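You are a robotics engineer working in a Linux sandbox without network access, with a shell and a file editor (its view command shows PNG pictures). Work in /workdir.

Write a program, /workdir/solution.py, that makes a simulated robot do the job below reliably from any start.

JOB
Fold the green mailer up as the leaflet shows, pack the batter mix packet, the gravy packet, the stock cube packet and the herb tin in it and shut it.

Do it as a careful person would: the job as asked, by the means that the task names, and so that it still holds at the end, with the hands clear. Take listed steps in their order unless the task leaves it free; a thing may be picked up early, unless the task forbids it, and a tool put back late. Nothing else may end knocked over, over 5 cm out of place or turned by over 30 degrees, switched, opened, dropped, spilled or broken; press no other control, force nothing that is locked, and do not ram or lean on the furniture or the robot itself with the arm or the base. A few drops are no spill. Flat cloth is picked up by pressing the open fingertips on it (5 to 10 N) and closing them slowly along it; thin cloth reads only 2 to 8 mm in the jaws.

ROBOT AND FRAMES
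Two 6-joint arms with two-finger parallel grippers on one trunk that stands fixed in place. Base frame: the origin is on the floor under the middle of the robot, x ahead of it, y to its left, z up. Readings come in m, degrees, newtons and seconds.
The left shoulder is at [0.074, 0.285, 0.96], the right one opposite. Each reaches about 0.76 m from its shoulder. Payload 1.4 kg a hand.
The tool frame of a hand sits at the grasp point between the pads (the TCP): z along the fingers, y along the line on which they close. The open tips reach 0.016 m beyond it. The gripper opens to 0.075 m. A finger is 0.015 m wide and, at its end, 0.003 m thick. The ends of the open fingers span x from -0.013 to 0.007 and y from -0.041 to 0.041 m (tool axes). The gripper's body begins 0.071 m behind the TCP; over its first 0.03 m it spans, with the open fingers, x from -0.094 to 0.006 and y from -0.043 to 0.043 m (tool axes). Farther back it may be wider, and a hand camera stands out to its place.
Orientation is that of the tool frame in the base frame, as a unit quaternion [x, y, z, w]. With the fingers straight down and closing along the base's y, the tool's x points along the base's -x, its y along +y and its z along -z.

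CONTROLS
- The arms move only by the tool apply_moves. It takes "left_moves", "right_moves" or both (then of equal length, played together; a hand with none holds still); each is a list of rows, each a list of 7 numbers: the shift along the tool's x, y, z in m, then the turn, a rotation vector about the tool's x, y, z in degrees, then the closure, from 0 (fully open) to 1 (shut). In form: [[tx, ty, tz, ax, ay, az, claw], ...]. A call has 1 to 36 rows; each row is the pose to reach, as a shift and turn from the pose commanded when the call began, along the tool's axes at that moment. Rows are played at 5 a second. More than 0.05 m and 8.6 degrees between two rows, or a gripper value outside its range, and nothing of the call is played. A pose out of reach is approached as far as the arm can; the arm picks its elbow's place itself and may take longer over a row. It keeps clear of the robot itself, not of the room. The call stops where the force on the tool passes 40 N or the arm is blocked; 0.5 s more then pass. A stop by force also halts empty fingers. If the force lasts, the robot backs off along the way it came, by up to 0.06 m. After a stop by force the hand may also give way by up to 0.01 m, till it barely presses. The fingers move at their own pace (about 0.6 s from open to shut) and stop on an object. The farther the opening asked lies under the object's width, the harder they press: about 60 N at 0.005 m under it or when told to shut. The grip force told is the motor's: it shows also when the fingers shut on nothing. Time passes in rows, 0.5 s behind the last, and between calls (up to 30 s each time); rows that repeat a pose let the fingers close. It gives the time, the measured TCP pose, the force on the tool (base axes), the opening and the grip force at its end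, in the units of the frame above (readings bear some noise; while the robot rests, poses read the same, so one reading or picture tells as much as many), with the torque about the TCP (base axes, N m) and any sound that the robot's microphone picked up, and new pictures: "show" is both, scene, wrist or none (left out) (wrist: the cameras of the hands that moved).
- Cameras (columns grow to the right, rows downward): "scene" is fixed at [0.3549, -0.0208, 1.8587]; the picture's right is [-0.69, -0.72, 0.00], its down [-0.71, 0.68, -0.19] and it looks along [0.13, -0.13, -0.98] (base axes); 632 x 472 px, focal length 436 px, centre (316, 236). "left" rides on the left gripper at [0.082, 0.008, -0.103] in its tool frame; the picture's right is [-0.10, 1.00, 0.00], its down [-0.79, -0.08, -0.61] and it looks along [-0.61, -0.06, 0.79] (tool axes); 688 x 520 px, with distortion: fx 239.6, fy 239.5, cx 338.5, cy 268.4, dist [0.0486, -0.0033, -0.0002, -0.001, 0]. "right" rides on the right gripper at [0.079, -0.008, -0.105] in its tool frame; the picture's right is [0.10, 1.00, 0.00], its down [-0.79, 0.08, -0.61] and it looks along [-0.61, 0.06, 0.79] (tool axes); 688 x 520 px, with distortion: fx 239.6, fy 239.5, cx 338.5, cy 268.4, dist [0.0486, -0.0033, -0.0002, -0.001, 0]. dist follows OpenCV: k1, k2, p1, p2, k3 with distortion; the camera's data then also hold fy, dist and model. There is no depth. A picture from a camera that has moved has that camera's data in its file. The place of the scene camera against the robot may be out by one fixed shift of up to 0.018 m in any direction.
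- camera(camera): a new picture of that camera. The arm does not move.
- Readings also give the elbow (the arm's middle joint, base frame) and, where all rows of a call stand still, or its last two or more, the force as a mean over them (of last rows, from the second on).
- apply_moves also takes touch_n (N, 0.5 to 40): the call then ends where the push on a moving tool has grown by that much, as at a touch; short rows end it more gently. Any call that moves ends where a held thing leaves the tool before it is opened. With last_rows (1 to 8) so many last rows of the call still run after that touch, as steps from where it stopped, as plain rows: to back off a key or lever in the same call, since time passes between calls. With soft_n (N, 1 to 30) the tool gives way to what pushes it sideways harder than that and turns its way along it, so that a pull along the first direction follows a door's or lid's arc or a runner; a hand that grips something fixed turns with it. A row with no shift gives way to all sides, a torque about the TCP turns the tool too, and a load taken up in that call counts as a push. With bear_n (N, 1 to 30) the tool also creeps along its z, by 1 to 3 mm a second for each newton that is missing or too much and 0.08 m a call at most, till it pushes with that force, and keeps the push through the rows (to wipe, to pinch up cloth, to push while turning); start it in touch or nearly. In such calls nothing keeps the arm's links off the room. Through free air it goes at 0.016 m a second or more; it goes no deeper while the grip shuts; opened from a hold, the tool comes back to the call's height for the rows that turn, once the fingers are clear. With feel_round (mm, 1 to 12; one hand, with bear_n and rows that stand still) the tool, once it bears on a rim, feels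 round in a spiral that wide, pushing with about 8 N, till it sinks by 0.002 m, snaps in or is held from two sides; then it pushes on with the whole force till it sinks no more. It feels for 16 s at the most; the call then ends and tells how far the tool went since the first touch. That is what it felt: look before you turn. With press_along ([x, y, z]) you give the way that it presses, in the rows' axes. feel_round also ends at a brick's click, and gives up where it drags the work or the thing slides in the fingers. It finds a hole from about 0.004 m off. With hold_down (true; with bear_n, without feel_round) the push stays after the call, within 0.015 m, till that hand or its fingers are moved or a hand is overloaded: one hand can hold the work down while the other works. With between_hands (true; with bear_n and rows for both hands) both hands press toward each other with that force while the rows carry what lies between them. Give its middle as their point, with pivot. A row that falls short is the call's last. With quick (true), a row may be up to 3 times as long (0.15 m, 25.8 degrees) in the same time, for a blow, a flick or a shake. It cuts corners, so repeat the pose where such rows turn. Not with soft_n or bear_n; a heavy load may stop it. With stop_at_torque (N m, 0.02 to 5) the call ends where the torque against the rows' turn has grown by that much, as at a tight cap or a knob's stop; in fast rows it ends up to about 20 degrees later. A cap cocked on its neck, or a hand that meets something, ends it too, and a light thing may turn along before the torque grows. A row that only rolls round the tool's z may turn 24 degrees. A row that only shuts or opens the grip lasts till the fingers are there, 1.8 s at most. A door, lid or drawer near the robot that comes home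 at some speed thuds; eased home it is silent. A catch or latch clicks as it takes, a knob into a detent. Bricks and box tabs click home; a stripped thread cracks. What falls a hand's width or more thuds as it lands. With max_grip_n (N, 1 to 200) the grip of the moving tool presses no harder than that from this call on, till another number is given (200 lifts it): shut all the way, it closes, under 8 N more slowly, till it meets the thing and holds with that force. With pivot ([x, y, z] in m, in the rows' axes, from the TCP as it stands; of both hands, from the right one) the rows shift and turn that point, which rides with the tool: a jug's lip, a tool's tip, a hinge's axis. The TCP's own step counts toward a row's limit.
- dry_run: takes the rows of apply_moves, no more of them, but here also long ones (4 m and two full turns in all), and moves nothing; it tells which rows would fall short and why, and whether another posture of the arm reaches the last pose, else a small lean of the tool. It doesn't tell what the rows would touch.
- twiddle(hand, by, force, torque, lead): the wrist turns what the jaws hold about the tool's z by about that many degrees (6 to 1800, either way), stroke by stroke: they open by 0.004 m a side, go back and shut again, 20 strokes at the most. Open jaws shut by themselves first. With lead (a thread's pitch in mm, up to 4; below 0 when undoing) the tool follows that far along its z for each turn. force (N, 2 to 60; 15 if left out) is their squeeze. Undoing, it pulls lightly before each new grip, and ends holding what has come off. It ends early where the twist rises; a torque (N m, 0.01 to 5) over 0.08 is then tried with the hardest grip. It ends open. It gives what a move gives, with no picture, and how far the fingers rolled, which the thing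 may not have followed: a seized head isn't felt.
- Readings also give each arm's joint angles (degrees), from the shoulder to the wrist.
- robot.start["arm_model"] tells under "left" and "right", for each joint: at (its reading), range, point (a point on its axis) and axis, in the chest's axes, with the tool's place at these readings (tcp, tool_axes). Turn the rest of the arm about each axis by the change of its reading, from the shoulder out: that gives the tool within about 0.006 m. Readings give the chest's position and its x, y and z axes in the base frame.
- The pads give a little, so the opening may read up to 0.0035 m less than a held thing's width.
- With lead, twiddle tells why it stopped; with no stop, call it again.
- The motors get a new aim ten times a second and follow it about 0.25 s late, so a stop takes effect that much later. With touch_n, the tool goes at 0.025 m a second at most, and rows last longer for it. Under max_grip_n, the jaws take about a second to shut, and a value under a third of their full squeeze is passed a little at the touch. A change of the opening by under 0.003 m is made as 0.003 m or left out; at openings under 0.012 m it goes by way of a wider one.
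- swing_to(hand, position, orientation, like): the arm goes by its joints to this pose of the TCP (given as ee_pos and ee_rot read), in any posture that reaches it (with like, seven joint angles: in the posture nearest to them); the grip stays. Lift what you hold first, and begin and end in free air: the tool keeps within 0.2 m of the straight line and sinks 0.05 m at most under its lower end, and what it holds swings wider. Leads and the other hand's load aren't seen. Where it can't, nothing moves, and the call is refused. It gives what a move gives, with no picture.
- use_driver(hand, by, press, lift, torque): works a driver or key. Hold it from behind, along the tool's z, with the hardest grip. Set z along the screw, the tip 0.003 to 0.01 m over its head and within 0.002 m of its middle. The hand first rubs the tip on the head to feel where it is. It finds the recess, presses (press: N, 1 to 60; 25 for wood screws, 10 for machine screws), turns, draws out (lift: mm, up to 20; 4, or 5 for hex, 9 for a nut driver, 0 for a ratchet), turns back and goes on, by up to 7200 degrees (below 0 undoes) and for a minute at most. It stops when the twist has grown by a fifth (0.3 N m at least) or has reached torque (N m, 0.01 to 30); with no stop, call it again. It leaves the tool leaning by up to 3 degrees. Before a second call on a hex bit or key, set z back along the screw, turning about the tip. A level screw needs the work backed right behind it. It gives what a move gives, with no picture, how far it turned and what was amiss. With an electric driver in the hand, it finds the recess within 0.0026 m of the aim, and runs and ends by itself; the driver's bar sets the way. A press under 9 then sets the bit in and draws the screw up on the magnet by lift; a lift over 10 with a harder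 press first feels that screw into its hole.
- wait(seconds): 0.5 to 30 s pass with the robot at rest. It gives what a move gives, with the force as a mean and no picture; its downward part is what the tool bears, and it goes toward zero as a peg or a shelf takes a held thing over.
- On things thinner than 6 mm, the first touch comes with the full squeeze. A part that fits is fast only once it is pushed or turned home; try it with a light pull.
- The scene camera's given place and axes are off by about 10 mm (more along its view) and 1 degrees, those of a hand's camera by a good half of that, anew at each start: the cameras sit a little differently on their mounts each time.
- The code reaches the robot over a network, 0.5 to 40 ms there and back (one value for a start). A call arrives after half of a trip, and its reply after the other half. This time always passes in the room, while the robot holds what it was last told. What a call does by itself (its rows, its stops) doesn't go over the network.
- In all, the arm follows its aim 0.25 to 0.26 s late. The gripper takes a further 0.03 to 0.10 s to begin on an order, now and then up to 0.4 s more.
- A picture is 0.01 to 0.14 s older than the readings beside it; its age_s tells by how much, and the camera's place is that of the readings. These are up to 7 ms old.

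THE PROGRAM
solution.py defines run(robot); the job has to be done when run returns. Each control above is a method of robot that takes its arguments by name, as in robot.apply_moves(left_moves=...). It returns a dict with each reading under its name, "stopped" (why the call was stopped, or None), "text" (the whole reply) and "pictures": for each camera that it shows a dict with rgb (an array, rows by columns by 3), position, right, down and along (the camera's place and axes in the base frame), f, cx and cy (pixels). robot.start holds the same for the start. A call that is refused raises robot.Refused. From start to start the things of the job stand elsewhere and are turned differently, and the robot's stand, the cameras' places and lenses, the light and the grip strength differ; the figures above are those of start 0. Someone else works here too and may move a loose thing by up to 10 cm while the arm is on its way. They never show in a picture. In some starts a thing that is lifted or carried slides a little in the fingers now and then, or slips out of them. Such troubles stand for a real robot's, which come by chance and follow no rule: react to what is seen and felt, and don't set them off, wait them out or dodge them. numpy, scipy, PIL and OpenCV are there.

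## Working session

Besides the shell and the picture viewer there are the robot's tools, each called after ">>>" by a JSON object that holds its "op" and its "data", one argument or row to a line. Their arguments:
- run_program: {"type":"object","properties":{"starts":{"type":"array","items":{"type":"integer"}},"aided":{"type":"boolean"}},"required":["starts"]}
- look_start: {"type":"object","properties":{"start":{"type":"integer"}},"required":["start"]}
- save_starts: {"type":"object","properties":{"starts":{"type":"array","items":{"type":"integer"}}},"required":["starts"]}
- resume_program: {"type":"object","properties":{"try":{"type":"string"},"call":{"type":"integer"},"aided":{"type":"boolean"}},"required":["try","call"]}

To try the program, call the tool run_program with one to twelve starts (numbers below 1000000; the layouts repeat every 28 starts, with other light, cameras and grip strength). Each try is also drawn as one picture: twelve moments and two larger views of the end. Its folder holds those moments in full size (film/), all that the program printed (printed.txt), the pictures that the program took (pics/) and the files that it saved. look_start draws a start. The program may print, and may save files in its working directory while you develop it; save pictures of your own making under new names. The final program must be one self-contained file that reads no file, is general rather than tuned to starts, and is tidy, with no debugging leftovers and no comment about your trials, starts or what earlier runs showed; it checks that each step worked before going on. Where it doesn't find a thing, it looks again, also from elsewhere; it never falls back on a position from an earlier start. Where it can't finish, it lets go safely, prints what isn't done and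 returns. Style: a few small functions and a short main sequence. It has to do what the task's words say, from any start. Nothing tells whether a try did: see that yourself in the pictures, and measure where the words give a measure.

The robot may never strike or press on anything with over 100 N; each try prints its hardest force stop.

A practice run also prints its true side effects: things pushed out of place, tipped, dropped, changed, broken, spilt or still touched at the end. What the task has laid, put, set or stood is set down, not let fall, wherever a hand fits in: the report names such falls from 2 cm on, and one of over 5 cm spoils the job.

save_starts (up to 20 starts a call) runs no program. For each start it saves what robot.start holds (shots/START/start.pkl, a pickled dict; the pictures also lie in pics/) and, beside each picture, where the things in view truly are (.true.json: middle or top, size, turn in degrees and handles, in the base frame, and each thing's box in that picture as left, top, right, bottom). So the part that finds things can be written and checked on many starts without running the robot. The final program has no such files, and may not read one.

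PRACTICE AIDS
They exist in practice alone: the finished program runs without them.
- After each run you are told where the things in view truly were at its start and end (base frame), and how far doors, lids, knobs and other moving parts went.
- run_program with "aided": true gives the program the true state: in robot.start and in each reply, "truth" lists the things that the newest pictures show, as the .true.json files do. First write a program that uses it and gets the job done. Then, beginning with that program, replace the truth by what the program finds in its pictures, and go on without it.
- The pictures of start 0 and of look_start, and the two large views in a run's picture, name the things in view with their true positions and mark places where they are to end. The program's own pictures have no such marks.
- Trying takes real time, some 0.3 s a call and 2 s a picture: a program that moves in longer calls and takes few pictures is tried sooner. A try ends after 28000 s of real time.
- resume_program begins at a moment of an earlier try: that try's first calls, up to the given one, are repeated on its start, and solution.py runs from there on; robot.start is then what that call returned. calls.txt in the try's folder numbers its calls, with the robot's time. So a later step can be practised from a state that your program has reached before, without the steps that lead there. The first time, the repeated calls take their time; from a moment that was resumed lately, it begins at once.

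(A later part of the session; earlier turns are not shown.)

>>> {"op": "run_program", "data": {
  "starts": [79,90,60,96,98,100,73,102,103,104,81,83],
  "aided": true
}}

```text
start 79: the program ran to its end; ended at 1229 s after 913 calls; force stops 0; side effects: none; picture: runs/132_start79/film.png
truly, at the start (base frame, m): green mailer middle [0.483, 0.165, 0.741], turned -150.0 degrees; batter mix packet middle [0.577, -0.483, 0.755], turned -173.0 degrees; green mailer inside top [0.485, 0.162, 0.743], turned -150.0 degrees; gravy packet middle [0.572, -0.409, 0.754], turned -179.0 degrees; stock cube packet middle [0.568, -0.335, 0.753], turned -174.0 degrees; herb tin middle [0.563, -0.261, 0.754], turned -180.0 degrees; green mailer right inner wall middle [0.299, 0.06, 0.741], turned to 0.0 degrees (shut 90.0, open 0.0); green mailer right wall top middle [0.329, 0.077, 0.741], turned to 0.0 degrees (shut 90.0, open 0.0); green mailer right outer wall middle [0.36, 0.095, 0.741], turned to 0.0 degrees (shut 90.0, open 0.0); green mailer right front ear middle [0.317, 0.183, 0.741], turned to -0.0 degrees (shut 90.0, open 0.0); green mailer right back ear middle [0.414, 0.014, 0.741], turned to 0.0 degrees (shut 90.0, open 0.0); green mailer right lid wing middle [0.476, -0.067, 0.741], turned to 0.0 degrees (shut 90.0, open 0.0); green mailer front wall middle [0.433, 0.251, 0.741], turned to 0.0 degrees (shut 90.0, open 0.0); green mailer back wall middle [0.532, 0.079, 0.741], turned to -0.0 degrees (shut 90.0, open 0.0); green mailer lid middle [0.58, -0.005, 0.741], turned to 0.0 degrees (shut 90.0, open 0.0); green mailer tuck flap middle [0.627, -0.086, 0.741], turned to -0.0 degrees (shut 90.0, open 0.0)
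truly, at the end (base frame, m): green mailer middle [0.391, 0.183, 0.741], turned -90.0 degrees; green mailer left wall top middle [0.391, 0.288, 0.807], turned to 83.9 degrees (shut 90.0, open 0.0); green mailer left outer wall middle [0.391, 0.292, 0.774], turned to 89.6 degrees (shut 90.0, open 0.0); green mailer left lid wing middle [0.391, 0.28, 0.78], turned to 89.1 degrees (shut 90.0, open 0.0); green mailer left inner wall middle [0.391, 0.284, 0.775], turned to 95.4 degrees (shut 90.0, open 0.0); green mailer right wall top middle [0.392, 0.078, 0.807], turned to 83.1 degrees (shut 90.0, open 0.0); green mailer right outer wall middle [0.392, 0.074, 0.774], turned to 89.6 degrees (shut 90.0, open 0.0); green mailer right inner wall middle [0.392, 0.082, 0.775], turned to 96.2 degrees (shut 90.0, open 0.0); green mailer right lid wing middle [0.391, 0.087, 0.78], turned to 92.9 degrees (shut 90.0, open 0.0); green mailer lid middle [0.392, 0.183, 0.804], turned to 90.9 degrees (shut 90.0, open 0.0); green mailer front wall middle [0.324, 0.183, 0.774], turned to 89.2 degrees (shut 90.0, open 0.0); green mailer tuck flap middle [0.327, 0.183, 0.773], turned to 88.8 degrees (shut 90.0, open 0.0); green mailer back wall middle [0.457, 0.183, 0.774], turned to 91.2 degrees (shut 90.0, open 0.0); small steel tray middle [0.57, -0.375, 0.746], turned -177.0 degrees
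truly, parts that move: green mailer right inner wall turns from 90 (shut) to 0 (open) degrees: 0 at the start, -0.3 to 99 on the way, 96.2 at the end; green mailer right wall top turns from 90 (shut) to 0 (open) degrees: 0 at the start, -0.5 to 98 on the way, 83.1 at the end; green mailer right outer wall turns from 90 (shut) to 0 (open) degrees: 0 at the start, -0.2 to 90.4 on the way, 89.6 at the end; green mailer right front ear turns from 90 (shut) to 0 (open) degrees: -0 at the start, -50.6 to 157.3 on the way, 89.6 at the end; green mailer right back ear turns from 90 (shut) to 0 (open) degrees: 0 at the start, -44.1 to 159.4 on the way, 90 at the end; green mailer right lid wing turns from 90 (shut) to 0 (open) degrees: 0 at the start, 0 to 160.9 on the way, 92.9 at the end; green mailer front wall turns from 90 (shut) to 0 (open) degrees: 0 at the start, 0 to 152.9 on the way, 89.2 at the end; green mailer back wall turns from 90 (shut) to 0 (open) degrees: -0 at the start, -0 to 152.9 on the way, 91.2 at the end
== #913 END t=1229 real=2430

start 90: the program ran to its end; ended at 1278 s after 927 calls; force stops 0; side effects: none; picture: runs/132_start90/film.png
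truly, at the start (base frame, m): green mailer middle [0.395, 0.168, 0.741], turned -118.0 degrees; batter mix packet middle [0.295, -0.181, 0.755], turned 42.0 degrees; green mailer inside top [0.399, 0.167, 0.743], turned -118.0 degrees; gravy packet middle [0.341, -0.239, 0.754], turned 37.0 degrees; stock cube packet middle [0.388, -0.296, 0.753], turned 41.0 degrees; herb tin middle [0.434, -0.354, 0.754], turned 36.0 degrees; green mailer right front ear middle [0.246, 0.095, 0.741], turned to -0.0 degrees (shut 90.0, open 0.0); green mailer right outer wall middle [0.329, 0.044, 0.741], turned to 0.0 degrees (shut 90.0, open 0.0); green mailer right wall top middle [0.313, 0.012, 0.741], turned to 0.0 degrees (shut 90.0, open 0.0); green mailer right inner wall middle [0.296, -0.019, 0.741], turned to 0.0 degrees (shut 90.0, open 0.0); green mailer right back ear middle [0.419, 0.003, 0.741], turned to 0.0 degrees (shut 90.0, open 0.0); green mailer front wall middle [0.308, 0.214, 0.741], turned to 0.0 degrees (shut 90.0, open 0.0); small steel tray middle [0.363, -0.265, 0.746], turned 39.0 degrees; green mailer back wall middle [0.483, 0.122, 0.741], turned to -0.0 degrees (shut 90.0, open 0.0); green mailer right lid wing middle [0.513, -0.031, 0.741], turned to 0.0 degrees (shut 90.0, open 0.0); green mailer left front ear middle [0.372, 0.333, 0.741], turned to -0.0 degrees (shut 90.0, open 0.0)
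truly, at the end (base frame, m): green mailer left wall top middle [0.392, 0.294, 0.807], turned to 81.5 degrees (shut 90.0, open 0.0); green mailer left outer wall middle [0.392, 0.297, 0.774], turned to 89.6 degrees (shut 90.0, open 0.0); green mailer left lid wing middle [0.392, 0.286, 0.78], turned to 89.1 degrees (shut 90.0, open 0.0); green mailer left inner wall middle [0.392, 0.29, 0.775], turned to 97.8 degrees (shut 90.0, open 0.0); green mailer right wall top middle [0.4, 0.084, 0.807], turned to 90.0 degrees (shut 90.0, open 0.0); green mailer right outer wall middle [0.4, 0.08, 0.774], turned to 89.6 degrees (shut 90.0, open 0.0); green mailer right inner wall middle [0.399, 0.087, 0.774], turned to 89.3 degrees (shut 90.0, open 0.0); green mailer right lid wing middle [0.399, 0.093, 0.78], turned to 91.9 degrees (shut 90.0, open 0.0); green mailer lid middle [0.396, 0.189, 0.804], turned to 90.9 degrees (shut 90.0, open 0.0); green mailer front wall middle [0.329, 0.186, 0.774], turned to 89.2 degrees (shut 90.0, open 0.0); green mailer tuck flap middle [0.332, 0.186, 0.773], turned to 88.8 degrees (shut 90.0, open 0.0); green mailer back wall middle [0.461, 0.191, 0.774], turned to 91.2 degrees (shut 90.0, open 0.0); small steel tray middle [0.363, -0.265, 0.746], turned 39.0 degrees
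truly, parts that move: green mailer right front ear turns from 90 (shut) to 0 (open) degrees: -0 at the start, -58.4 to 157 on the way, 89.6 at the end; green mailer right outer wall turns from 90 (shut) to 0 (open) degrees: 0 at the start, 0 to 90.4 on the way, 89.6 at the end; green mailer right wall top turns from 90 (shut) to 0 (open) degrees: 0 at the start, 0 to 95.2 on the way, 90 at the end; green mailer right inner wall turns from 90 (shut) to 0 (open) degrees: 0 at the start, 0 to 103.2 on the way, 89.3 at the end; green mailer right back ear turns from 90 (shut) to 0 (open) degrees: 0 at the start, -53.6 to 153 on the way, 90 at the end; green mailer front wall turns from 90 (shut) to 0 (open) degrees: 0 at the start, 0 to 155.6 on the way, 89.2 at the end; green mailer back wall turns from 90 (shut) to 0 (open) degrees: -0 at the start, -0.1 to 155.6 on the way, 91.2 at the end; green mailer right lid wing turns from 90 (shut) to 0 (open) degrees: 0 at the start, 0 to 159.2 on the way, 91.9 at the end
== #927 END t=1278 real=2542

start 60: the program ran to its end; ended at 1243 s after 911 calls; force stops 0; side effects: none; picture: runs/132_start60/film.png
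truly, at the start (base frame, m): green mailer middle [0.298, 0.075, 0.741], turned -42.0 degrees; batter mix packet middle [0.422, -0.267, 0.755], turned 45.0 degrees; green mailer inside top [0.3, 0.078, 0.743], turned -42.0 degrees; gravy packet middle [0.471, -0.322, 0.754], turned 40.0 degrees; stock cube packet middle [0.52, -0.377, 0.753], turned 44.0 degrees; herb tin middle [0.57, -0.432, 0.754], turned 39.0 degrees; green mailer front wall middle [0.232, 0.002, 0.741], turned to 0.0 degrees (shut 90.0, open 0.0); green mailer right front ear middle [0.332, -0.087, 0.741], turned to -0.0 degrees (shut 90.0, open 0.0); green mailer right outer wall middle [0.402, -0.019, 0.741], turned to 0.0 degrees (shut 90.0, open 0.0); green mailer back wall middle [0.364, 0.149, 0.741], turned to -0.0 degrees (shut 90.0, open 0.0); green mailer left front ear middle [0.132, 0.093, 0.741], turned to -0.0 degrees (shut 90.0, open 0.0); green mailer left outer wall middle [0.193, 0.17, 0.741], turned to 0.0 degrees (shut 90.0, open 0.0); green mailer right wall top middle [0.429, -0.043, 0.741], turned to 0.0 degrees (shut 90.0, open 0.0); small steel tray middle [0.494, -0.347, 0.746], turned 42.0 degrees; green mailer right back ear middle [0.463, 0.058, 0.741], turned to 0.0 degrees (shut 90.0, open 0.0); green mailer left wall top middle [0.166, 0.194, 0.741], turned to 0.0 degrees (shut 90.0, open 0.0)
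truly, at the end (base frame, m): green mailer left wall top middle [0.395, 0.281, 0.807], turned to 82.6 degrees (shut 90.0, open 0.0); green mailer left outer wall middle [0.395, 0.284, 0.774], turned to 89.6 degrees (shut 90.0, open 0.0); green mailer left lid wing middle [0.394, 0.273, 0.78], turned to 89.6 degrees (shut 90.0, open 0.0); green mailer left inner wall middle [0.395, 0.277, 0.775], turned to 96.7 degrees (shut 90.0, open 0.0); green mailer right wall top middle [0.392, 0.071, 0.806], turned to 91.2 degrees (shut 90.0, open 0.0); green mailer right outer wall middle [0.392, 0.067, 0.774], turned to 89.6 degrees (shut 90.0, open 0.0); green mailer right inner wall middle [0.392, 0.075, 0.774], turned to 88.2 degrees (shut 90.0, open 0.0); green mailer right lid wing middle [0.392, 0.08, 0.78], turned to 92.5 degrees (shut 90.0, open 0.0); green mailer lid middle [0.393, 0.176, 0.804], turned to 90.9 degrees (shut 90.0, open 0.0); green mailer front wall middle [0.326, 0.177, 0.774], turned to 89.2 degrees (shut 90.0, open 0.0); green mailer tuck flap middle [0.329, 0.177, 0.773], turned to 88.8 degrees (shut 90.0, open 0.0); green mailer back wall middle [0.459, 0.175, 0.774], turned to 91.2 degrees (shut 90.0, open 0.0); small steel tray middle [0.494, -0.347, 0.746], turned 42.0 degrees
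truly, parts that move: green mailer front wall turns from 90 (shut) to 0 (open) degrees: 0 at the start, 0 to 152.9 on the way, 89.2 at the end; green mailer right front ear turns from 90 (shut) to 0 (open) degrees: -0 at the start, -49.4 to 157 on the way, 89.6 at the end; green mailer right outer wall turns from 90 (shut) to 0 (open) degrees: 0 at the start, 0 to 90.4 on the way, 89.6 at the end; green mailer back wall turns from 90 (shut) to 0 (open) degrees: -0 at the start, -0 to 153.2 on the way, 91.2 at the end; green mailer left front ear turns from 90 (shut) to 0 (open) degrees: -0 at the start, -50.8 to 157.2 on the way, 89.6 at the end; green mailer left outer wall turns from 90 (shut) to 0 (open) degrees: 0 at the start, 0 to 90.4 on the way, 89.6 at the end; green mailer right wall top turns from 90 (shut) to 0 (open) degrees: 0 at the start, 0 to 98.3 on the way, 91.2 at the end; green mailer right back ear turns from 90 (shut) to 0 (open) degrees: 0 at the start, -46.3 to 156.6 on the way, 90 at the end
== #911 END t=1243 real=2530

start 96: the program ran to its end; ended at 1420 s after 1032 calls; force stops 0; side effects: none; picture: runs/132_start96/film.png
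truly, at the start (base frame, m): green mailer middle [0.46, 0.294, 0.741], turned -121.0 degrees; batter mix packet middle [0.398, -0.112, 0.755], turned 111.0 degrees; green mailer inside top [0.464, 0.292, 0.743], turned -121.0 degrees; gravy packet middle [0.468, -0.089, 0.754], turned 106.0 degrees; stock cube packet middle [0.539, -0.066, 0.753], turned 110.0 degrees; herb tin middle [0.609, -0.044, 0.754], turned 105.0 degrees; green mailer right front ear middle [0.307, 0.229, 0.741], turned to -0.0 degrees (shut 90.0, open 0.0); green mailer right outer wall middle [0.388, 0.173, 0.741], turned to 0.0 degrees (shut 90.0, open 0.0); green mailer right wall top middle [0.369, 0.143, 0.741], turned to 0.0 degrees (shut 90.0, open 0.0); green mailer right inner wall middle [0.351, 0.112, 0.741], turned to 0.0 degrees (shut 90.0, open 0.0); green mailer front wall middle [0.376, 0.345, 0.741], turned to 0.0 degrees (shut 90.0, open 0.0); green mailer right back ear middle [0.475, 0.128, 0.741], turned to 0.0 degrees (shut 90.0, open 0.0); green mailer back wall middle [0.545, 0.243, 0.741], turned to -0.0 degrees (shut 90.0, open 0.0); green mailer left front ear middle [0.446, 0.46, 0.741], turned to -0.0 degrees (shut 90.0, open 0.0); green mailer left outer wall middle [0.533, 0.415, 0.741], turned to 0.0 degrees (shut 90.0, open 0.0); green mailer right lid wing middle [0.568, 0.089, 0.741], turned to 0.0 degrees (shut 90.0, open 0.0)
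truly, at the end (base frame, m): green mailer left wall top middle [0.386, 0.29, 0.807], turned to 81.8 degrees (shut 90.0, open 0.0); green mailer left outer wall middle [0.386, 0.293, 0.774], turned to 89.6 degrees (shut 90.0, open 0.0); green mailer left lid wing middle [0.386, 0.282, 0.78], turned to 89.1 degrees (shut 90.0, open 0.0); green mailer left inner wall middle [0.386, 0.286, 0.775], turned to 97.5 degrees (shut 90.0, open 0.0); green mailer right wall top middle [0.39, 0.079, 0.806], turned to 94.1 degrees (shut 90.0, open 0.0); green mailer right outer wall middle [0.39, 0.076, 0.774], turned to 89.6 degrees (shut 90.0, open 0.0); green mailer right inner wall middle [0.39, 0.083, 0.774], turned to 85.3 degrees (shut 90.0, open 0.0); green mailer right lid wing middle [0.39, 0.089, 0.78], turned to 94.5 degrees (shut 90.0, open 0.0); green mailer lid middle [0.388, 0.185, 0.804], turned to 90.9 degrees (shut 90.0, open 0.0); green mailer front wall middle [0.321, 0.183, 0.774], turned to 89.2 degrees (shut 90.0, open 0.0); green mailer tuck flap middle [0.324, 0.183, 0.773], turned to 88.8 degrees (shut 90.0, open 0.0); small steel tray middle [0.501, -0.079, 0.746], turned 108.0 degrees; green mailer back wall middle [0.454, 0.186, 0.774], turned to 91.2 degrees (shut 90.0, open 0.0)
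truly, parts that move: green mailer right front ear turns from 90 (shut) to 0 (open) degrees: -0 at the start, -59.3 to 159.1 on the way, 89.6 at the end; green mailer right outer wall turns from 90 (shut) to 0 (open) degrees: 0 at the start, 0 to 90.4 on the way, 89.6 at the end; green mailer right wall top turns from 90 (shut) to 0 (open) degrees: 0 at the start, 0 to 99.6 on the way, 94.1 at the end; green mailer right inner wall turns from 90 (shut) to 0 (open) degrees: 0 at the start, 0 to 99.6 on the way, 85.3 at the end; green mailer front wall turns from 90 (shut) to 0 (open) degrees: 0 at the start, 0 to 156.7 on the way, 89.2 at the end; green mailer right back ear turns from 90 (shut) to 0 (open) degrees: 0 at the start, -58.5 to 158.2 on the way, 90 at the end; green mailer back wall turns from 90 (shut) to 0 (open) degrees: -0 at the start, -0 to 157 on the way, 91.2 at the end; green mailer left front ear turns from 90 (shut) to 0 (open) degrees: -0 at the start, -63.8 to 166.5 on the way, 89.6 at the end
== #1032 END t=1420 real=2774

start 98: the program ran to its end; ended at 1346 s after 994 calls; force stops 0; side effects: none; picture: runs/132_start98/film.png
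truly, at the start (base frame, m): green mailer middle [0.293, 0.234, 0.741], turned -116.0 degrees; batter mix packet middle [0.46, -0.14, 0.755], turned 11.0 degrees; green mailer inside top [0.297, 0.232, 0.743], turned -116.0 degrees; gravy packet middle [0.471, -0.213, 0.754], turned 6.0 degrees; stock cube packet middle [0.481, -0.287, 0.753], turned 10.0 degrees; herb tin middle [0.491, -0.36, 0.754], turned 5.0 degrees; green mailer right outer wall middle [0.232, 0.107, 0.741], turned to 0.0 degrees (shut 90.0, open 0.0); green mailer right wall top middle [0.216, 0.075, 0.741], turned to 0.0 degrees (shut 90.0, open 0.0); green mailer right back ear middle [0.322, 0.07, 0.741], turned to 0.0 degrees (shut 90.0, open 0.0); green mailer right inner wall middle [0.201, 0.043, 0.741], turned to 0.0 degrees (shut 90.0, open 0.0); pot stand frame middle [0.455, -0.665, 0.749], turned -90.0 degrees; green mailer right front ear middle [0.147, 0.156, 0.741], turned to -0.0 degrees (shut 90.0, open 0.0); green mailer right lid wing middle [0.418, 0.039, 0.741], turned to 0.0 degrees (shut 90.0, open 0.0); green mailer back wall middle [0.383, 0.191, 0.741], turned to -0.0 degrees (shut 90.0, open 0.0); green mailer front wall middle [0.205, 0.277, 0.741], turned to 0.0 degrees (shut 90.0, open 0.0); dark slat middle [0.555, -0.635, 0.749], turned -88.0 degrees
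truly, at the end (base frame, m): green mailer left wall top middle [0.403, 0.282, 0.807], turned to 81.3 degrees (shut 90.0, open 0.0); green mailer left outer wall middle [0.403, 0.285, 0.774], turned to 89.6 degrees (shut 90.0, open 0.0); green mailer left lid wing middle [0.402, 0.273, 0.78], turned to 91.6 degrees (shut 90.0, open 0.0); green mailer left inner wall middle [0.403, 0.278, 0.776], turned to 98.0 degrees (shut 90.0, open 0.0); green mailer right wall top middle [0.4, 0.072, 0.807], turned to 80.8 degrees (shut 90.0, open 0.0); green mailer right outer wall middle [0.4, 0.068, 0.774], turned to 89.6 degrees (shut 90.0, open 0.0); green mailer right inner wall middle [0.4, 0.075, 0.776], turned to 98.5 degrees (shut 90.0, open 0.0); green mailer right lid wing middle [0.4, 0.081, 0.78], turned to 93.9 degrees (shut 90.0, open 0.0); green mailer lid middle [0.402, 0.177, 0.804], turned to 90.9 degrees (shut 90.0, open 0.0); green mailer front wall middle [0.334, 0.178, 0.774], turned to 89.2 degrees (shut 90.0, open 0.0); green mailer tuck flap middle [0.337, 0.178, 0.773], turned to 88.8 degrees (shut 90.0, open 0.0); green mailer back wall middle [0.467, 0.176, 0.774], turned to 91.2 degrees (shut 90.0, open 0.0); small steel tray middle [0.475, -0.247, 0.746], turned 8.0 degrees; leaflet middle [0.785, 0.253, 0.873], turned -77.0 degrees
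truly, parts that move: green mailer right outer wall turns from 90 (shut) to 0 (open) degrees: 0 at the start, 0 to 90.4 on the way, 89.6 at the end; green mailer right wall top turns from 90 (shut) to 0 (open) degrees: 0 at the start, -1.2 to 92.1 on the way, 80.8 at the end; green mailer right back ear turns from 90 (shut) to 0 (open) degrees: 0 at the start, -53.2 to 155.4 on the way, 89.6 at the end; green mailer right inner wall turns from 90 (shut) to 0 (open) degrees: 0 at the start, -1 to 104.7 on the way, 98.5 at the end; green mailer right front ear turns from 90 (shut) to 0 (open) degrees: -0 at the start, -68 to 154.5 on the way, 89.6 at the end; green mailer right lid wing turns from 90 (shut) to 0 (open) degrees: 0 at the start, 0 to 163.5 on the way, 93.9 at the end; green mailer back wall turns from 90 (shut) to 0 (open) degrees: -0 at the start, -0 to 155.4 on the way, 91.2 at the end; green mailer front wall turns from 90 (shut) to 0 (open) degrees: 0 at the start, 0 to 158.1 on the way, 89.2 at the end
== #994 END t=1346 real=2653

start 100: the program ran to its end; ended at 1300 s after 944 calls; force stops 0; side effects: none; picture: runs/132_start100/film.png
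truly, at the start (base frame, m): green mailer middle [0.331, 0.18, 0.741], turned -143.0 degrees; batter mix packet middle [0.404, -0.259, 0.755], turned 94.0 degrees; green mailer inside top [0.333, 0.177, 0.743], turned -143.0 degrees; gravy packet middle [0.478, -0.258, 0.754], turned 89.0 degrees; stock cube packet middle [0.552, -0.256, 0.753], turned 93.0 degrees; herb tin middle [0.626, -0.255, 0.754], turned 88.0 degrees; green mailer back wall middle [0.39, 0.1, 0.741], turned to -0.0 degrees (shut 90.0, open 0.0); green mailer right back ear middle [0.281, 0.021, 0.741], turned to 0.0 degrees (shut 90.0, open 0.0); green mailer right outer wall middle [0.218, 0.096, 0.741], turned to -0.0 degrees (shut 90.0, open 0.0); green mailer right wall top middle [0.189, 0.075, 0.741], turned to -0.0 degrees (shut 90.0, open 0.0); green mailer lid middle [0.448, 0.022, 0.741], turned to 0.0 degrees (shut 90.0, open 0.0); green mailer right lid wing middle [0.351, -0.051, 0.741], turned to 0.0 degrees (shut 90.0, open 0.0); green mailer right inner wall middle [0.16, 0.054, 0.741], turned to -0.0 degrees (shut 90.0, open 0.0); green mailer front wall middle [0.272, 0.259, 0.741], turned to 0.0 degrees (shut 90.0, open 0.0); green mailer right front ear middle [0.164, 0.178, 0.741], turned to -0.0 degrees (shut 90.0, open 0.0); green mailer left back ear middle [0.498, 0.182, 0.741], turned to 0.0 degrees (shut 90.0, open 0.0)
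truly, at the end (base frame, m): green mailer left wall top middle [0.395, 0.293, 0.807], turned to 82.7 degrees (shut 90.0, open 0.0); green mailer left outer wall middle [0.395, 0.297, 0.774], turned to 89.6 degrees (shut 90.0, open 0.0); green mailer left lid wing middle [0.395, 0.286, 0.78], turned to 89.1 degrees (shut 90.0, open 0.0); green mailer left inner wall middle [0.395, 0.29, 0.775], turned to 96.6 degrees (shut 90.0, open 0.0); green mailer right wall top middle [0.399, 0.083, 0.806], turned to 93.1 degrees (shut 90.0, open 0.0); green mailer right outer wall middle [0.399, 0.08, 0.774], turned to 89.6 degrees (shut 90.0, open 0.0); green mailer right lid wing middle [0.399, 0.091, 0.78], turned to 89.1 degrees (shut 90.0, open 0.0); green mailer right inner wall middle [0.399, 0.087, 0.774], turned to 86.2 degrees (shut 90.0, open 0.0); green mailer lid middle [0.397, 0.188, 0.804], turned to 90.9 degrees (shut 90.0, open 0.0); green mailer front wall middle [0.33, 0.187, 0.774], turned to 89.2 degrees (shut 90.0, open 0.0); green mailer tuck flap middle [0.333, 0.187, 0.773], turned to 88.8 degrees (shut 90.0, open 0.0); green mailer back wall middle [0.463, 0.19, 0.774], turned to 91.2 degrees (shut 90.0, open 0.0); small steel tray middle [0.512, -0.257, 0.746], turned 91.0 degrees
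truly, parts that move: green mailer back wall turns from 90 (shut) to 0 (open) degrees: -0 at the start, -0 to 154.3 on the way, 91.2 at the end; green mailer right back ear turns from 90 (shut) to 0 (open) degrees: 0 at the start, -50.2 to 155.3 on the way, 90 at the end; green mailer right outer wall turns from 90 (shut) to 0 (open) degrees: -0 at the start, -0 to 90.4 on the way, 89.6 at the end; green mailer right wall top turns from 90 (shut) to 0 (open) degrees: -0 at the start, -0 to 98.3 on the way, 93.1 at the end; green mailer lid turns from 90 (shut) to 0 (open) degrees: 0 at the start, -6.4 to 90.9 on the way, 90.9 at the end; green mailer right lid wing turns from 90 (shut) to 0 (open) degrees: 0 at the start, 0 to 152.2 on the way, 89.1 at the end; green mailer right inner wall turns from 90 (shut) to 0 (open) degrees: -0 at the start, -0 to 99.2 on the way, 86.2 at the end; green mailer front wall turns from 90 (shut) to 0 (open) degrees: 0 at the start, 0 to 155.5 on the way, 89.2 at the end
== #944 END t=1300 real=2607

start 73: the program ran to its end; ended at 1442 s after 1023 calls; force stops 0; side effects: none; picture: runs/132_start73/film.png
truly, at the start (base frame, m): green mailer middle [0.301, 0.131, 0.741], turned -76.0 degrees; batter mix packet middle [0.6, -0.206, 0.755], turned -87.0 degrees; green mailer inside top [0.304, 0.132, 0.743], turned -76.0 degrees; gravy packet middle [0.526, -0.206, 0.754], turned -92.0 degrees; stock cube packet middle [0.452, -0.206, 0.753], turned -88.0 degrees; herb tin middle [0.378, -0.206, 0.754], turned -93.0 degrees; green mailer right outer wall middle [0.335, -0.005, 0.741], turned to 0.0 degrees (shut 90.0, open 0.0); green mailer back wall middle [0.397, 0.155, 0.741], turned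 to -0.0 degrees (shut 90.0, open 0.0); green mailer front wall middle [0.205, 0.107, 0.741], turned to 0.0 degrees (shut 90.0, open 0.0); green mailer right back ear middle [0.428, 0.024, 0.741], turned to 0.0 degrees (shut 90.0, open 0.0); green mailer right wall top middle [0.343, -0.04, 0.741], turned to 0.0 degrees (shut 90.0, open 0.0); green mailer right front ear middle [0.238, -0.023, 0.741], turned to -0.0 degrees (shut 90.0, open 0.0); green mailer right inner wall middle [0.352, -0.075, 0.741], turned to 0.0 degrees (shut 90.0, open 0.0); small steel tray middle [0.492, -0.206, 0.746], turned -90.0 degrees; green mailer left outer wall middle [0.266, 0.268, 0.741], turned to 0.0 degrees (shut 90.0, open 0.0); green mailer lid middle [0.491, 0.179, 0.741], turned to 0.0 degrees (shut 90.0, open 0.0)
truly, at the end (base frame, m): green mailer left wall top middle [0.374, 0.295, 0.807], turned to 84.1 degrees (shut 90.0, open 0.0); green mailer left outer wall middle [0.374, 0.299, 0.774], turned to 89.6 degrees (shut 90.0, open 0.0); green mailer left lid wing middle [0.374, 0.287, 0.78], turned to 89.1 degrees (shut 90.0, open 0.0); green mailer left inner wall middle [0.374, 0.291, 0.775], turned to 95.3 degrees (shut 90.0, open 0.0); green mailer right wall top middle [0.38, 0.085, 0.807], turned to 82.9 degrees (shut 90.0, open 0.0); green mailer right outer wall middle [0.38, 0.082, 0.774], turned to 89.6 degrees (shut 90.0, open 0.0); green mailer right inner wall middle [0.38, 0.089, 0.775], turned to 96.4 degrees (shut 90.0, open 0.0); green mailer right lid wing middle [0.379, 0.094, 0.78], turned to 91.4 degrees (shut 90.0, open 0.0); green mailer lid middle [0.377, 0.19, 0.804], turned to 90.9 degrees (shut 90.0, open 0.0); green mailer front wall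 middle [0.31, 0.188, 0.774], turned to 89.2 degrees (shut 90.0, open 0.0); green mailer tuck flap middle [0.313, 0.188, 0.773], turned to 88.8 degrees (shut 90.0, open 0.0); green mailer back wall middle [0.443, 0.192, 0.774], turned to 91.2 degrees (shut 90.0, open 0.0); small steel tray middle [0.492, -0.206, 0.746], turned -90.0 degrees
truly, parts that move: green mailer right outer wall turns from 90 (shut) to 0 (open) degrees: 0 at the start, 0 to 90.4 on the way, 89.6 at the end; green mailer back wall turns from 90 (shut) to 0 (open) degrees: -0 at the start, -0 to 151.3 on the way, 91.2 at the end; green mailer front wall turns from 90 (shut) to 0 (open) degrees: 0 at the start, 0 to 151.7 on the way, 89.2 at the end; green mailer right back ear turns from 90 (shut) to 0 (open) degrees: 0 at the start, -38.6 to 155.2 on the way, 89.7 at the end; green mailer right wall top turns from 90 (shut) to 0 (open) degrees: 0 at the start, 0 to 98.3 on the way, 82.9 at the end; green mailer right front ear turns from 90 (shut) to 0 (open) degrees: -0 at the start, -46.5 to 156.5 on the way, 89.6 at the end; green mailer right inner wall turns from 90 (shut) to 0 (open) degrees: 0 at the start, 0 to 99.8 on the way, 96.4 at the end; green mailer left outer wall turns from 90 (shut) to 0 (open) degrees: 0 at the start, 0 to 90.4 on the way, 89.6 at the end
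Stopped in pack_item: the herb tin didn't get to its place
== #1023 END t=1442 real=2842

start 102: the program ran to its end; ended at 1339 s after 995 calls; force stops 1, the hardest at 95 N; side effects: none; picture: runs/132_start102/film.png
truly, at the start (base frame, m): green mailer middle [0.372, 0.208, 0.741], turned -85.0 degrees; batter mix packet middle [0.574, -0.131, 0.755], turned -86.0 degrees; green mailer inside top [0.376, 0.209, 0.743], turned -85.0 degrees; gravy packet middle [0.5, -0.132, 0.754], turned -91.0 degrees; stock cube packet middle [0.426, -0.133, 0.753], turned -87.0 degrees; herb tin middle [0.352, -0.134, 0.754], turned -92.0 degrees; green mailer front wall middle [0.274, 0.199, 0.741], turned to 0.0 degrees (shut 90.0, open 0.0); green mailer right front ear middle [0.287, 0.065, 0.741], turned to -0.0 degrees (shut 90.0, open 0.0); green mailer right outer wall middle [0.385, 0.068, 0.741], turned to 0.0 degrees (shut 90.0, open 0.0); green mailer right wall top middle [0.388, 0.032, 0.741], turned to 0.0 degrees (shut 90.0, open 0.0); green mailer right inner wall middle [0.391, -0.003, 0.741], turned to 0.0 degrees (shut 90.0, open 0.0); green mailer back wall middle [0.471, 0.217, 0.741], turned to -0.0 degrees (shut 90.0, open 0.0); green mailer right back ear middle [0.482, 0.083, 0.741], turned to 0.0 degrees (shut 90.0, open 0.0); green mailer left front ear middle [0.263, 0.334, 0.741], turned to -0.0 degrees (shut 90.0, open 0.0); small steel tray middle [0.466, -0.132, 0.746], turned -89.0 degrees; green mailer left outer wall middle [0.36, 0.349, 0.741], turned to 0.0 degrees (shut 90.0, open 0.0)
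truly, at the end (base frame, m): green mailer left wall top middle [0.392, 0.319, 0.807], turned to 82.6 degrees (shut 90.0, open 0.0); green mailer left outer wall middle [0.393, 0.323, 0.774], turned to 89.6 degrees (shut 90.0, open 0.0); green mailer left lid wing middle [0.39, 0.312, 0.78], turned to 89.1 degrees (shut 90.0, open 0.0); green mailer left inner wall middle [0.391, 0.316, 0.775], turned to 96.7 degrees (shut 90.0, open 0.0); green mailer right wall top middle [0.334, 0.117, 0.807], turned to 83.1 degrees (shut 90.0, open 0.0); green mailer right outer wall middle [0.333, 0.114, 0.774], turned to 89.6 degrees (shut 90.0, open 0.0); green mailer right lid wing middle [0.336, 0.125, 0.78], turned to 89.1 degrees (shut 90.0, open 0.0); green mailer right inner wall middle [0.335, 0.121, 0.775], turned to 96.2 degrees (shut 90.0, open 0.0); green mailer lid middle [0.363, 0.218, 0.804], turned to 90.9 degrees (shut 90.0, open 0.0); green mailer front wall middle [0.299, 0.237, 0.774], turned to 89.2 degrees (shut 90.0, open 0.0); green mailer tuck flap middle [0.302, 0.236, 0.773], turned to 88.8 degrees (shut 90.0, open 0.0); green mailer back wall middle [0.426, 0.2, 0.774], turned to 91.2 degrees (shut 90.0, open 0.0); small steel tray middle [0.465, -0.131, 0.746], turned -90.0 degrees; leaflet middle [0.808, 0.26, 0.873], turned -97.0 degrees
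truly, parts that move: green mailer front wall turns from 90 (shut) to 0 (open) degrees: 0 at the start, 0 to 155 on the way, 89.2 at the end; green mailer right front ear turns from 90 (shut) to 0 (open) degrees: -0 at the start, -54.5 to 157.3 on the way, 89.6 at the end; green mailer right outer wall turns from 90 (shut) to 0 (open) degrees: 0 at the start, 0 to 90.4 on the way, 89.6 at the end; green mailer right wall top turns from 90 (shut) to 0 (open) degrees: 0 at the start, 0 to 88.9 on the way, 83.1 at the end; green mailer right inner wall turns from 90 (shut) to 0 (open) degrees: 0 at the start, 0 to 96.5 on the way, 96.2 at the end; green mailer back wall turns from 90 (shut) to 0 (open) degrees: -0 at the start, -0 to 152.5 on the way, 91.2 at the end; green mailer right back ear turns from 90 (shut) to 0 (open) degrees: 0 at the start, -44.2 to 152 on the way, 90 at the end; green mailer left front ear turns from 90 (shut) to 0 (open) degrees: -0 at the start, -58.2 to 158 on the way, 89.6 at the end
Stopped in swing_lid_shut: stopped in row 11 (right hand): the force on the tool passed its limit at 95 N (the readings are from after the stop); the commanded pose is now the measured one
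== #995 END t=1339 real=2651

start 103: the program ran to its end; ended at 1268 s after 933 calls; force stops 1, the hardest at 40 N; side effects: none; picture: runs/132_start103/film.png
truly, at the start (base frame, m): green mailer middle [0.291, 0.134, 0.741], turned -63.0 degrees; batter mix packet middle [0.263, -0.238, 0.755], turned 90.0 degrees; green mailer inside top [0.295, 0.136, 0.743], turned -63.0 degrees; gravy packet middle [0.337, -0.242, 0.754], turned 85.0 degrees; stock cube packet middle [0.411, -0.245, 0.753], turned 89.0 degrees; herb tin middle [0.485, -0.249, 0.754], turned 84.0 degrees; small steel tray middle [0.371, -0.243, 0.746], turned 87.0 degrees; green mailer right outer wall middle [0.355, 0.008, 0.741], turned to 0.0 degrees (shut 90.0, open 0.0); green mailer back wall middle [0.379, 0.179, 0.741], turned to -0.0 degrees (shut 90.0, open 0.0); green mailer right wall top middle [0.371, -0.024, 0.741], turned to 0.0 degrees (shut 90.0, open 0.0); green mailer right back ear middle [0.439, 0.058, 0.741], turned to 0.0 degrees (shut 90.0, open 0.0); green mailer front wall middle [0.203, 0.089, 0.741], turned to 0.0 degrees (shut 90.0, open 0.0); green mailer right front ear middle [0.265, -0.031, 0.741], turned to -0.0 degrees (shut 90.0, open 0.0); green mailer right inner wall middle [0.388, -0.055, 0.741], turned to 0.0 degrees (shut 90.0, open 0.0); green mailer lid middle [0.466, 0.223, 0.741], turned to 0.0 degrees (shut 90.0, open 0.0); green mailer left outer wall middle [0.227, 0.26, 0.741], turned to 0.0 degrees (shut 90.0, open 0.0)
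truly, at the end (base frame, m): green mailer left wall top middle [0.384, 0.305, 0.807], turned to 84.8 degrees (shut 90.0, open 0.0); green mailer left outer wall middle [0.384, 0.308, 0.774], turned to 89.6 degrees (shut 90.0, open 0.0); green mailer left lid wing middle [0.384, 0.297, 0.78], turned to 89.1 degrees (shut 90.0, open 0.0); green mailer left inner wall middle [0.384, 0.301, 0.775], turned to 94.6 degrees (shut 90.0, open 0.0); green mailer right wall top middle [0.394, 0.095, 0.807], turned to 83.0 degrees (shut 90.0, open 0.0); green mailer right outer wall middle [0.394, 0.091, 0.774], turned to 89.6 degrees (shut 90.0, open 0.0); green mailer right inner wall middle [0.393, 0.098, 0.775], turned to 96.3 degrees (shut 90.0, open 0.0); green mailer right lid wing middle [0.393, 0.105, 0.78], turned to 94.7 degrees (shut 90.0, open 0.0); green mailer lid middle [0.389, 0.2, 0.804], turned to 90.9 degrees (shut 90.0, open 0.0); green mailer front wall middle [0.322, 0.197, 0.774], turned to 89.2 degrees (shut 90.0, open 0.0); green mailer tuck flap middle [0.325, 0.197, 0.773], turned to 88.8 degrees (shut 90.0, open 0.0); green mailer back wall middle [0.455, 0.203, 0.774], turned to 91.2 degrees (shut 90.0, open 0.0); small steel tray middle [0.371, -0.243, 0.746], turned 87.0 degrees
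truly, parts that move: green mailer right outer wall turns from 90 (shut) to 0 (open) degrees: 0 at the start, 0 to 90.4 on the way, 89.6 at the end; green mailer back wall turns from 90 (shut) to 0 (open) degrees: -0 at the start, -0 to 160.5 on the way, 91.2 at the end; green mailer right wall top turns from 90 (shut) to 0 (open) degrees: 0 at the start, -0.7 to 98.2 on the way, 83 at the end; green mailer right back ear turns from 90 (shut) to 0 (open) degrees: 0 at the start, -71.4 to 149.3 on the way, 89.6 at the end; green mailer front wall turns from 90 (shut) to 0 (open) degrees: 0 at the start, 0 to 155.3 on the way, 89.2 at the end; green mailer right front ear turns from 90 (shut) to 0 (open) degrees: -0 at the start, -55.7 to 158.6 on the way, 89.6 at the end; green mailer right inner wall turns from 90 (shut) to 0 (open) degrees: 0 at the start, -0.5 to 99.2 on the way, 96.3 at the end; green mailer lid turns from 90 (shut) to 0 (open) degrees: 0 at the start, -10.9 to 90.9 on the way, 90.9 at the end
Stopped in crease_side: stopped in row 3 (left hand): the force on the tool passed its limit at 40 N (the readings are from after the stop); the commanded pose is now the measured one
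== #933 END t=1268 real=2534

start 104: the program ran to its end; ended at 883 s after 666 calls; force stops 0; side effects: none; picture: runs/132_start104/film.png
truly, at the start (base frame, m): green mailer middle [0.34, 0.195, 0.741], turned -93.0 degrees; batter mix packet middle [0.244, -0.121, 0.755], turned -1.0 degrees; green mailer inside top [0.344, 0.195, 0.743], turned -93.0 degrees; gravy packet middle [0.239, -0.195, 0.754], turned -7.0 degrees; stock cube packet middle [0.233, -0.269, 0.753], turned -2.0 degrees; herb tin middle [0.227, -0.343, 0.754], turned -8.0 degrees; small steel tray middle [0.236, -0.229, 0.746], turned -5.0 degrees; green mailer right front ear middle [0.235, 0.066, 0.741], turned to -0.0 degrees (shut 90.0, open 0.0); green mailer right outer wall middle [0.333, 0.054, 0.741], turned to 0.0 degrees (shut 90.0, open 0.0); green mailer right wall top middle [0.331, 0.019, 0.741], turned to 0.0 degrees (shut 90.0, open 0.0); green mailer right inner wall middle [0.329, -0.017, 0.741], turned to 0.0 degrees (shut 90.0, open 0.0); green mailer front wall middle [0.242, 0.201, 0.741], turned to 0.0 degrees (shut 90.0, open 0.0); green mailer right back ear middle [0.431, 0.055, 0.741], turned to 0.0 degrees (shut 90.0, open 0.0); green mailer back wall middle [0.439, 0.19, 0.741], turned to -0.0 degrees (shut 90.0, open 0.0); green mailer left front ear middle [0.25, 0.335, 0.741], turned to -0.0 degrees (shut 90.0, open 0.0); green mailer left outer wall middle [0.348, 0.336, 0.741], turned to 0.0 degrees (shut 90.0, open 0.0)
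truly, at the end (base frame, m): green mailer middle [0.343, 0.24, 0.742], turned -96.0 degrees; batter mix packet middle [0.244, -0.121, 0.755], turned -1.0 degrees; green mailer inside top [0.347, 0.24, 0.743], turned -96.0 degrees; gravy packet middle [0.239, -0.195, 0.754], turned -7.0 degrees; stock cube packet middle [0.233, -0.269, 0.753], turned -2.0 degrees; herb tin middle [0.227, -0.343, 0.754], turned -8.0 degrees; green mailer right inner wall middle [0.321, 0.029, 0.742], turned to -0.0 degrees (shut 90.0, open 0.0); green mailer right wall top middle [0.325, 0.064, 0.742], turned to -0.0 degrees (shut 90.0, open 0.0); green mailer left wall top middle [0.361, 0.416, 0.742], turned to -0.1 degrees (shut 90.0, open 0.0); green mailer right outer wall middle [0.328, 0.1, 0.742], turned to 0.0 degrees (shut 90.0, open 0.0); green mailer left inner wall middle [0.365, 0.451, 0.742], turned to 0.0 degrees (shut 90.0, open 0.0); green mailer left outer wall middle [0.357, 0.38, 0.742], turned to 0.0 degrees (shut 90.0, open 0.0); green mailer right front ear middle [0.232, 0.116, 0.742], turned to 0.0 degrees (shut 90.0, open 0.0); green mailer left front ear middle [0.259, 0.384, 0.742], turned to 0.0 degrees (shut 90.0, open 0.0); green mailer left back ear middle [0.449, 0.365, 0.759], turned to 0.0 degrees (shut 90.0, open 0.0); green mailer right back ear middle [0.421, 0.096, 0.759], turned to 0.0 degrees (shut 90.0, open 0.0)
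truly, parts that move: green mailer right front ear turns from 90 (shut) to 0 (open) degrees: -0 at the start, -0 to -0 on the way, 0 at the end; green mailer right outer wall turns from 90 (shut) to 0 (open) degrees: 0 at the start, 0 to 0 on the way, 0 at the end; green mailer right wall top turns from 90 (shut) to 0 (open) degrees: 0 at the start, 0 to 0 on the way, -0 at the end; green mailer right inner wall turns from 90 (shut) to 0 (open) degrees: 0 at the start, 0 to 0 on the way, -0 at the end; green mailer front wall turns from 90 (shut) to 0 (open) degrees: 0 at the start, 0 to 0.2 on the way, 0.1 at the end; green mailer right back ear turns from 90 (shut) to 0 (open) degrees: 0 at the start, 0 to 0 on the way, 0 at the end; green mailer back wall turns from 90 (shut) to 0 (open) degrees: -0 at the start, -0 to 79.8 on the way, 34 at the end; green mailer left front ear turns from 90 (shut) to 0 (open) degrees: -0 at the start, -0 to -0 on the way, 0 at the end
Stopped in lift_lid: out of reach, approached as far as the arm can: row 2 (row 2: the arm would meet the robot's body; short by 0.025 m and 4.0 degrees)
Stopped in lift_lid: out of reach, approached as far as the arm can: row 2 (row 2: the arm would meet the robot's body; short by 0.033 m and 5.0 degrees)
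Stopped in lift_front_edge: out of reach, approached as far as the arm can: row 1 (row 1: the arm would meet the robot's body; short by 0.012 m and 4.0 degrees)
Stopped in lift_front_edge: out of reach, approached as far as the arm can: row 1 (row 1: the arm would meet the robot's body; short by 0.014 m and 4.0 degrees)
Stopped in lift_front_edge: out of reach, approached as far as the arm can: row 1 (row 1: the arm would meet the robot's body; short by 0.011 m and 4.0 degrees)
Stopped in lift_front_edge: out of reach, approached as far as the arm can: row 1 (row 1: the arm would meet the robot's body; short by 0.013 m and 4.0 degrees)
== #666 raise_front 4 t=883 real=1184

start 81: the program ran to its end; ended at 1352 s after 983 calls; force stops 0; side effects: none; picture: runs/132_start81/film.png
truly, at the start (base frame, m): green mailer middle [0.461, 0.276, 0.741], turned -84.0 degrees; batter mix packet middle [0.385, -0.156, 0.755], turned 80.0 degrees; green mailer inside top [0.465, 0.276, 0.743], turned -84.0 degrees; gravy packet middle [0.457, -0.172, 0.754], turned 75.0 degrees; stock cube packet middle [0.529, -0.188, 0.753], turned 79.0 degrees; herb tin middle [0.602, -0.204, 0.754], turned 74.0 degrees; green mailer right front ear middle [0.378, 0.131, 0.741], turned to -0.0 degrees (shut 90.0, open 0.0); green mailer front wall middle [0.362, 0.265, 0.741], turned to 0.0 degrees (shut 90.0, open 0.0); green mailer right outer wall middle [0.476, 0.136, 0.741], turned to 0.0 degrees (shut 90.0, open 0.0); green mailer right wall top middle [0.479, 0.1, 0.741], turned to 0.0 degrees (shut 90.0, open 0.0); green mailer right inner wall middle [0.483, 0.065, 0.741], turned to 0.0 degrees (shut 90.0, open 0.0); green mailer left front ear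 middle [0.349, 0.4, 0.741], turned to -0.0 degrees (shut 90.0, open 0.0); pot stand frame middle [0.555, -0.565, 0.749], turned -90.0 degrees; green mailer right back ear middle [0.572, 0.152, 0.741], turned to 0.0 degrees (shut 90.0, open 0.0); green mailer back wall middle [0.559, 0.286, 0.741], turned to -0.0 degrees (shut 90.0, open 0.0); green mailer left outer wall middle [0.446, 0.416, 0.741], turned to 0.0 degrees (shut 90.0, open 0.0)
truly, at the end (base frame, m): green mailer left wall top middle [0.374, 0.302, 0.807], turned to 82.6 degrees (shut 90.0, open 0.0); green mailer left outer wall middle [0.374, 0.305, 0.774], turned to 89.6 degrees (shut 90.0, open 0.0); green mailer left lid wing middle [0.374, 0.294, 0.78], turned to 89.1 degrees (shut 90.0, open 0.0); green mailer left inner wall middle [0.374, 0.298, 0.775], turned to 96.7 degrees (shut 90.0, open 0.0); green mailer right wall top middle [0.381, 0.092, 0.806], turned to 92.6 degrees (shut 90.0, open 0.0); green mailer right outer wall middle [0.381, 0.088, 0.774], turned to 89.6 degrees (shut 90.0, open 0.0); green mailer right lid wing middle [0.38, 0.1, 0.78], turned to 90.2 degrees (shut 90.0, open 0.0); green mailer right inner wall middle [0.381, 0.096, 0.774], turned to 86.7 degrees (shut 90.0, open 0.0); green mailer lid middle [0.378, 0.197, 0.804], turned to 90.9 degrees (shut 90.0, open 0.0); green mailer front wall middle [0.31, 0.195, 0.774], turned to 89.2 degrees (shut 90.0, open 0.0); green mailer tuck flap middle [0.313, 0.195, 0.773], turned to 88.8 degrees (shut 90.0, open 0.0); green mailer back wall middle [0.443, 0.199, 0.774], turned to 91.2 degrees (shut 90.0, open 0.0); small steel tray middle [0.492, -0.18, 0.746], turned 77.0 degrees
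truly, parts that move: green mailer right front ear turns from 90 (shut) to 0 (open) degrees: -0 at the start, -50.4 to 159.2 on the way, 89.6 at the end; green mailer front wall turns from 90 (shut) to 0 (open) degrees: 0 at the start, 0 to 152.8 on the way, 89.2 at the end; green mailer right outer wall turns from 90 (shut) to 0 (open) degrees: 0 at the start, 0 to 90.4 on the way, 89.6 at the end; green mailer right wall top turns from 90 (shut) to 0 (open) degrees: 0 at the start, -0.7 to 98.4 on the way, 92.6 at the end; green mailer right inner wall turns from 90 (shut) to 0 (open) degrees: 0 at the start, -0.5 to 98.6 on the way, 86.7 at the end; green mailer left front ear turns from 90 (shut) to 0 (open) degrees: -0 at the start, -50.4 to 156.3 on the way, 89.6 at the end; green mailer right back ear turns from 90 (shut) to 0 (open) degrees: 0 at the start, -35.5 to 160.6 on the way, 90 at the end; green mailer back wall turns from 90 (shut) to 0 (open) degrees: -0 at the start, -0 to 150.4 on the way, 91.2 at the end
== #983 END t=1352 real=2669

start 83: the program ran to its end; ended at 1367 s after 986 calls; force stops 0; side effects: none; picture: runs/132_start83/film.png
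truly, at the start (base frame, m): green mailer middle [0.372, 0.143, 0.741], turned -79.0 degrees; batter mix packet middle [0.325, -0.185, 0.755], turned -17.0 degrees; green mailer inside top [0.376, 0.144, 0.743], turned -79.0 degrees; gravy packet middle [0.299, -0.254, 0.754], turned -22.0 degrees; stock cube packet middle [0.274, -0.324, 0.753], turned -18.0 degrees; herb tin middle [0.248, -0.393, 0.754], turned -23.0 degrees; small steel tray middle [0.287, -0.286, 0.746], turned -20.0 degrees; green mailer right front ear middle [0.301, -0.007, 0.741], turned to -0.0 degrees (shut 90.0, open 0.0); green mailer front wall middle [0.275, 0.125, 0.741], turned to 0.0 degrees (shut 90.0, open 0.0); green mailer right outer wall middle [0.398, 0.005, 0.741], turned to 0.0 degrees (shut 90.0, open 0.0); green mailer right wall top middle [0.405, -0.03, 0.741], turned to 0.0 degrees (shut 90.0, open 0.0); green mailer right inner wall middle [0.411, -0.065, 0.741], turned to 0.0 degrees (shut 90.0, open 0.0); green mailer left front ear middle [0.251, 0.258, 0.741], turned to -0.0 degrees (shut 90.0, open 0.0); green mailer right back ear middle [0.493, 0.029, 0.741], turned to 0.0 degrees (shut 90.0, open 0.0); green mailer back wall middle [0.469, 0.162, 0.741], turned to -0.0 degrees (shut 90.0, open 0.0); green mailer left outer wall middle [0.346, 0.282, 0.741], turned to 0.0 degrees (shut 90.0, open 0.0)
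truly, at the end (base frame, m): green mailer left wall top middle [0.392, 0.294, 0.807], turned to 83.3 degrees (shut 90.0, open 0.0); green mailer left outer wall middle [0.392, 0.298, 0.774], turned to 89.6 degrees (shut 90.0, open 0.0); green mailer left lid wing middle [0.392, 0.286, 0.78], turned to 89.1 degrees (shut 90.0, open 0.0); green mailer left inner wall middle [0.392, 0.29, 0.775], turned to 96.1 degrees (shut 90.0, open 0.0); green mailer right wall top middle [0.4, 0.084, 0.807], turned to 83.1 degrees (shut 90.0, open 0.0); green mailer right outer wall middle [0.4, 0.081, 0.774], turned to 89.6 degrees (shut 90.0, open 0.0); green mailer right inner wall middle [0.4, 0.088, 0.775], turned to 96.2 degrees (shut 90.0, open 0.0); green mailer right lid wing middle [0.399, 0.092, 0.78], turned to 90.7 degrees (shut 90.0, open 0.0); green mailer lid middle [0.396, 0.189, 0.804], turned to 90.8 degrees (shut 90.0, open 0.0); green mailer front wall middle [0.329, 0.187, 0.774], turned to 89.2 degrees (shut 90.0, open 0.0); green mailer tuck flap middle [0.332, 0.187, 0.773], turned to 88.8 degrees (shut 90.0, open 0.0); green mailer back wall middle [0.462, 0.192, 0.774], turned to 91.2 degrees (shut 90.0, open 0.0); small steel tray middle [0.287, -0.286, 0.746], turned -20.0 degrees
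truly, parts that move: green mailer right front ear turns from 90 (shut) to 0 (open) degrees: -0 at the start, -42 to 155.5 on the way, 89.6 at the end; green mailer front wall turns from 90 (shut) to 0 (open) degrees: 0 at the start, 0 to 150.6 on the way, 89.2 at the end; green mailer right outer wall turns from 90 (shut) to 0 (open) degrees: 0 at the start, 0 to 90.4 on the way, 89.6 at the end; green mailer right wall top turns from 90 (shut) to 0 (open) degrees: 0 at the start, 0 to 99.6 on the way, 83.1 at the end; green mailer right inner wall turns from 90 (shut) to 0 (open) degrees: 0 at the start, 0 to 110.3 on the way, 96.2 at the end; green mailer left front ear turns from 90 (shut) to 0 (open) degrees: -0 at the start, -42 to 155.6 on the way, 89.6 at the end; green mailer right back ear turns from 90 (shut) to 0 (open) degrees: 0 at the start, -39.8 to 155.6 on the way, 89.7 at the end; green mailer back wall turns from 90 (shut) to 0 (open) degrees: -0 at the start, -0 to 151.6 on the way, 91.2 at the end
== #986 END t=1367 real=2802
```

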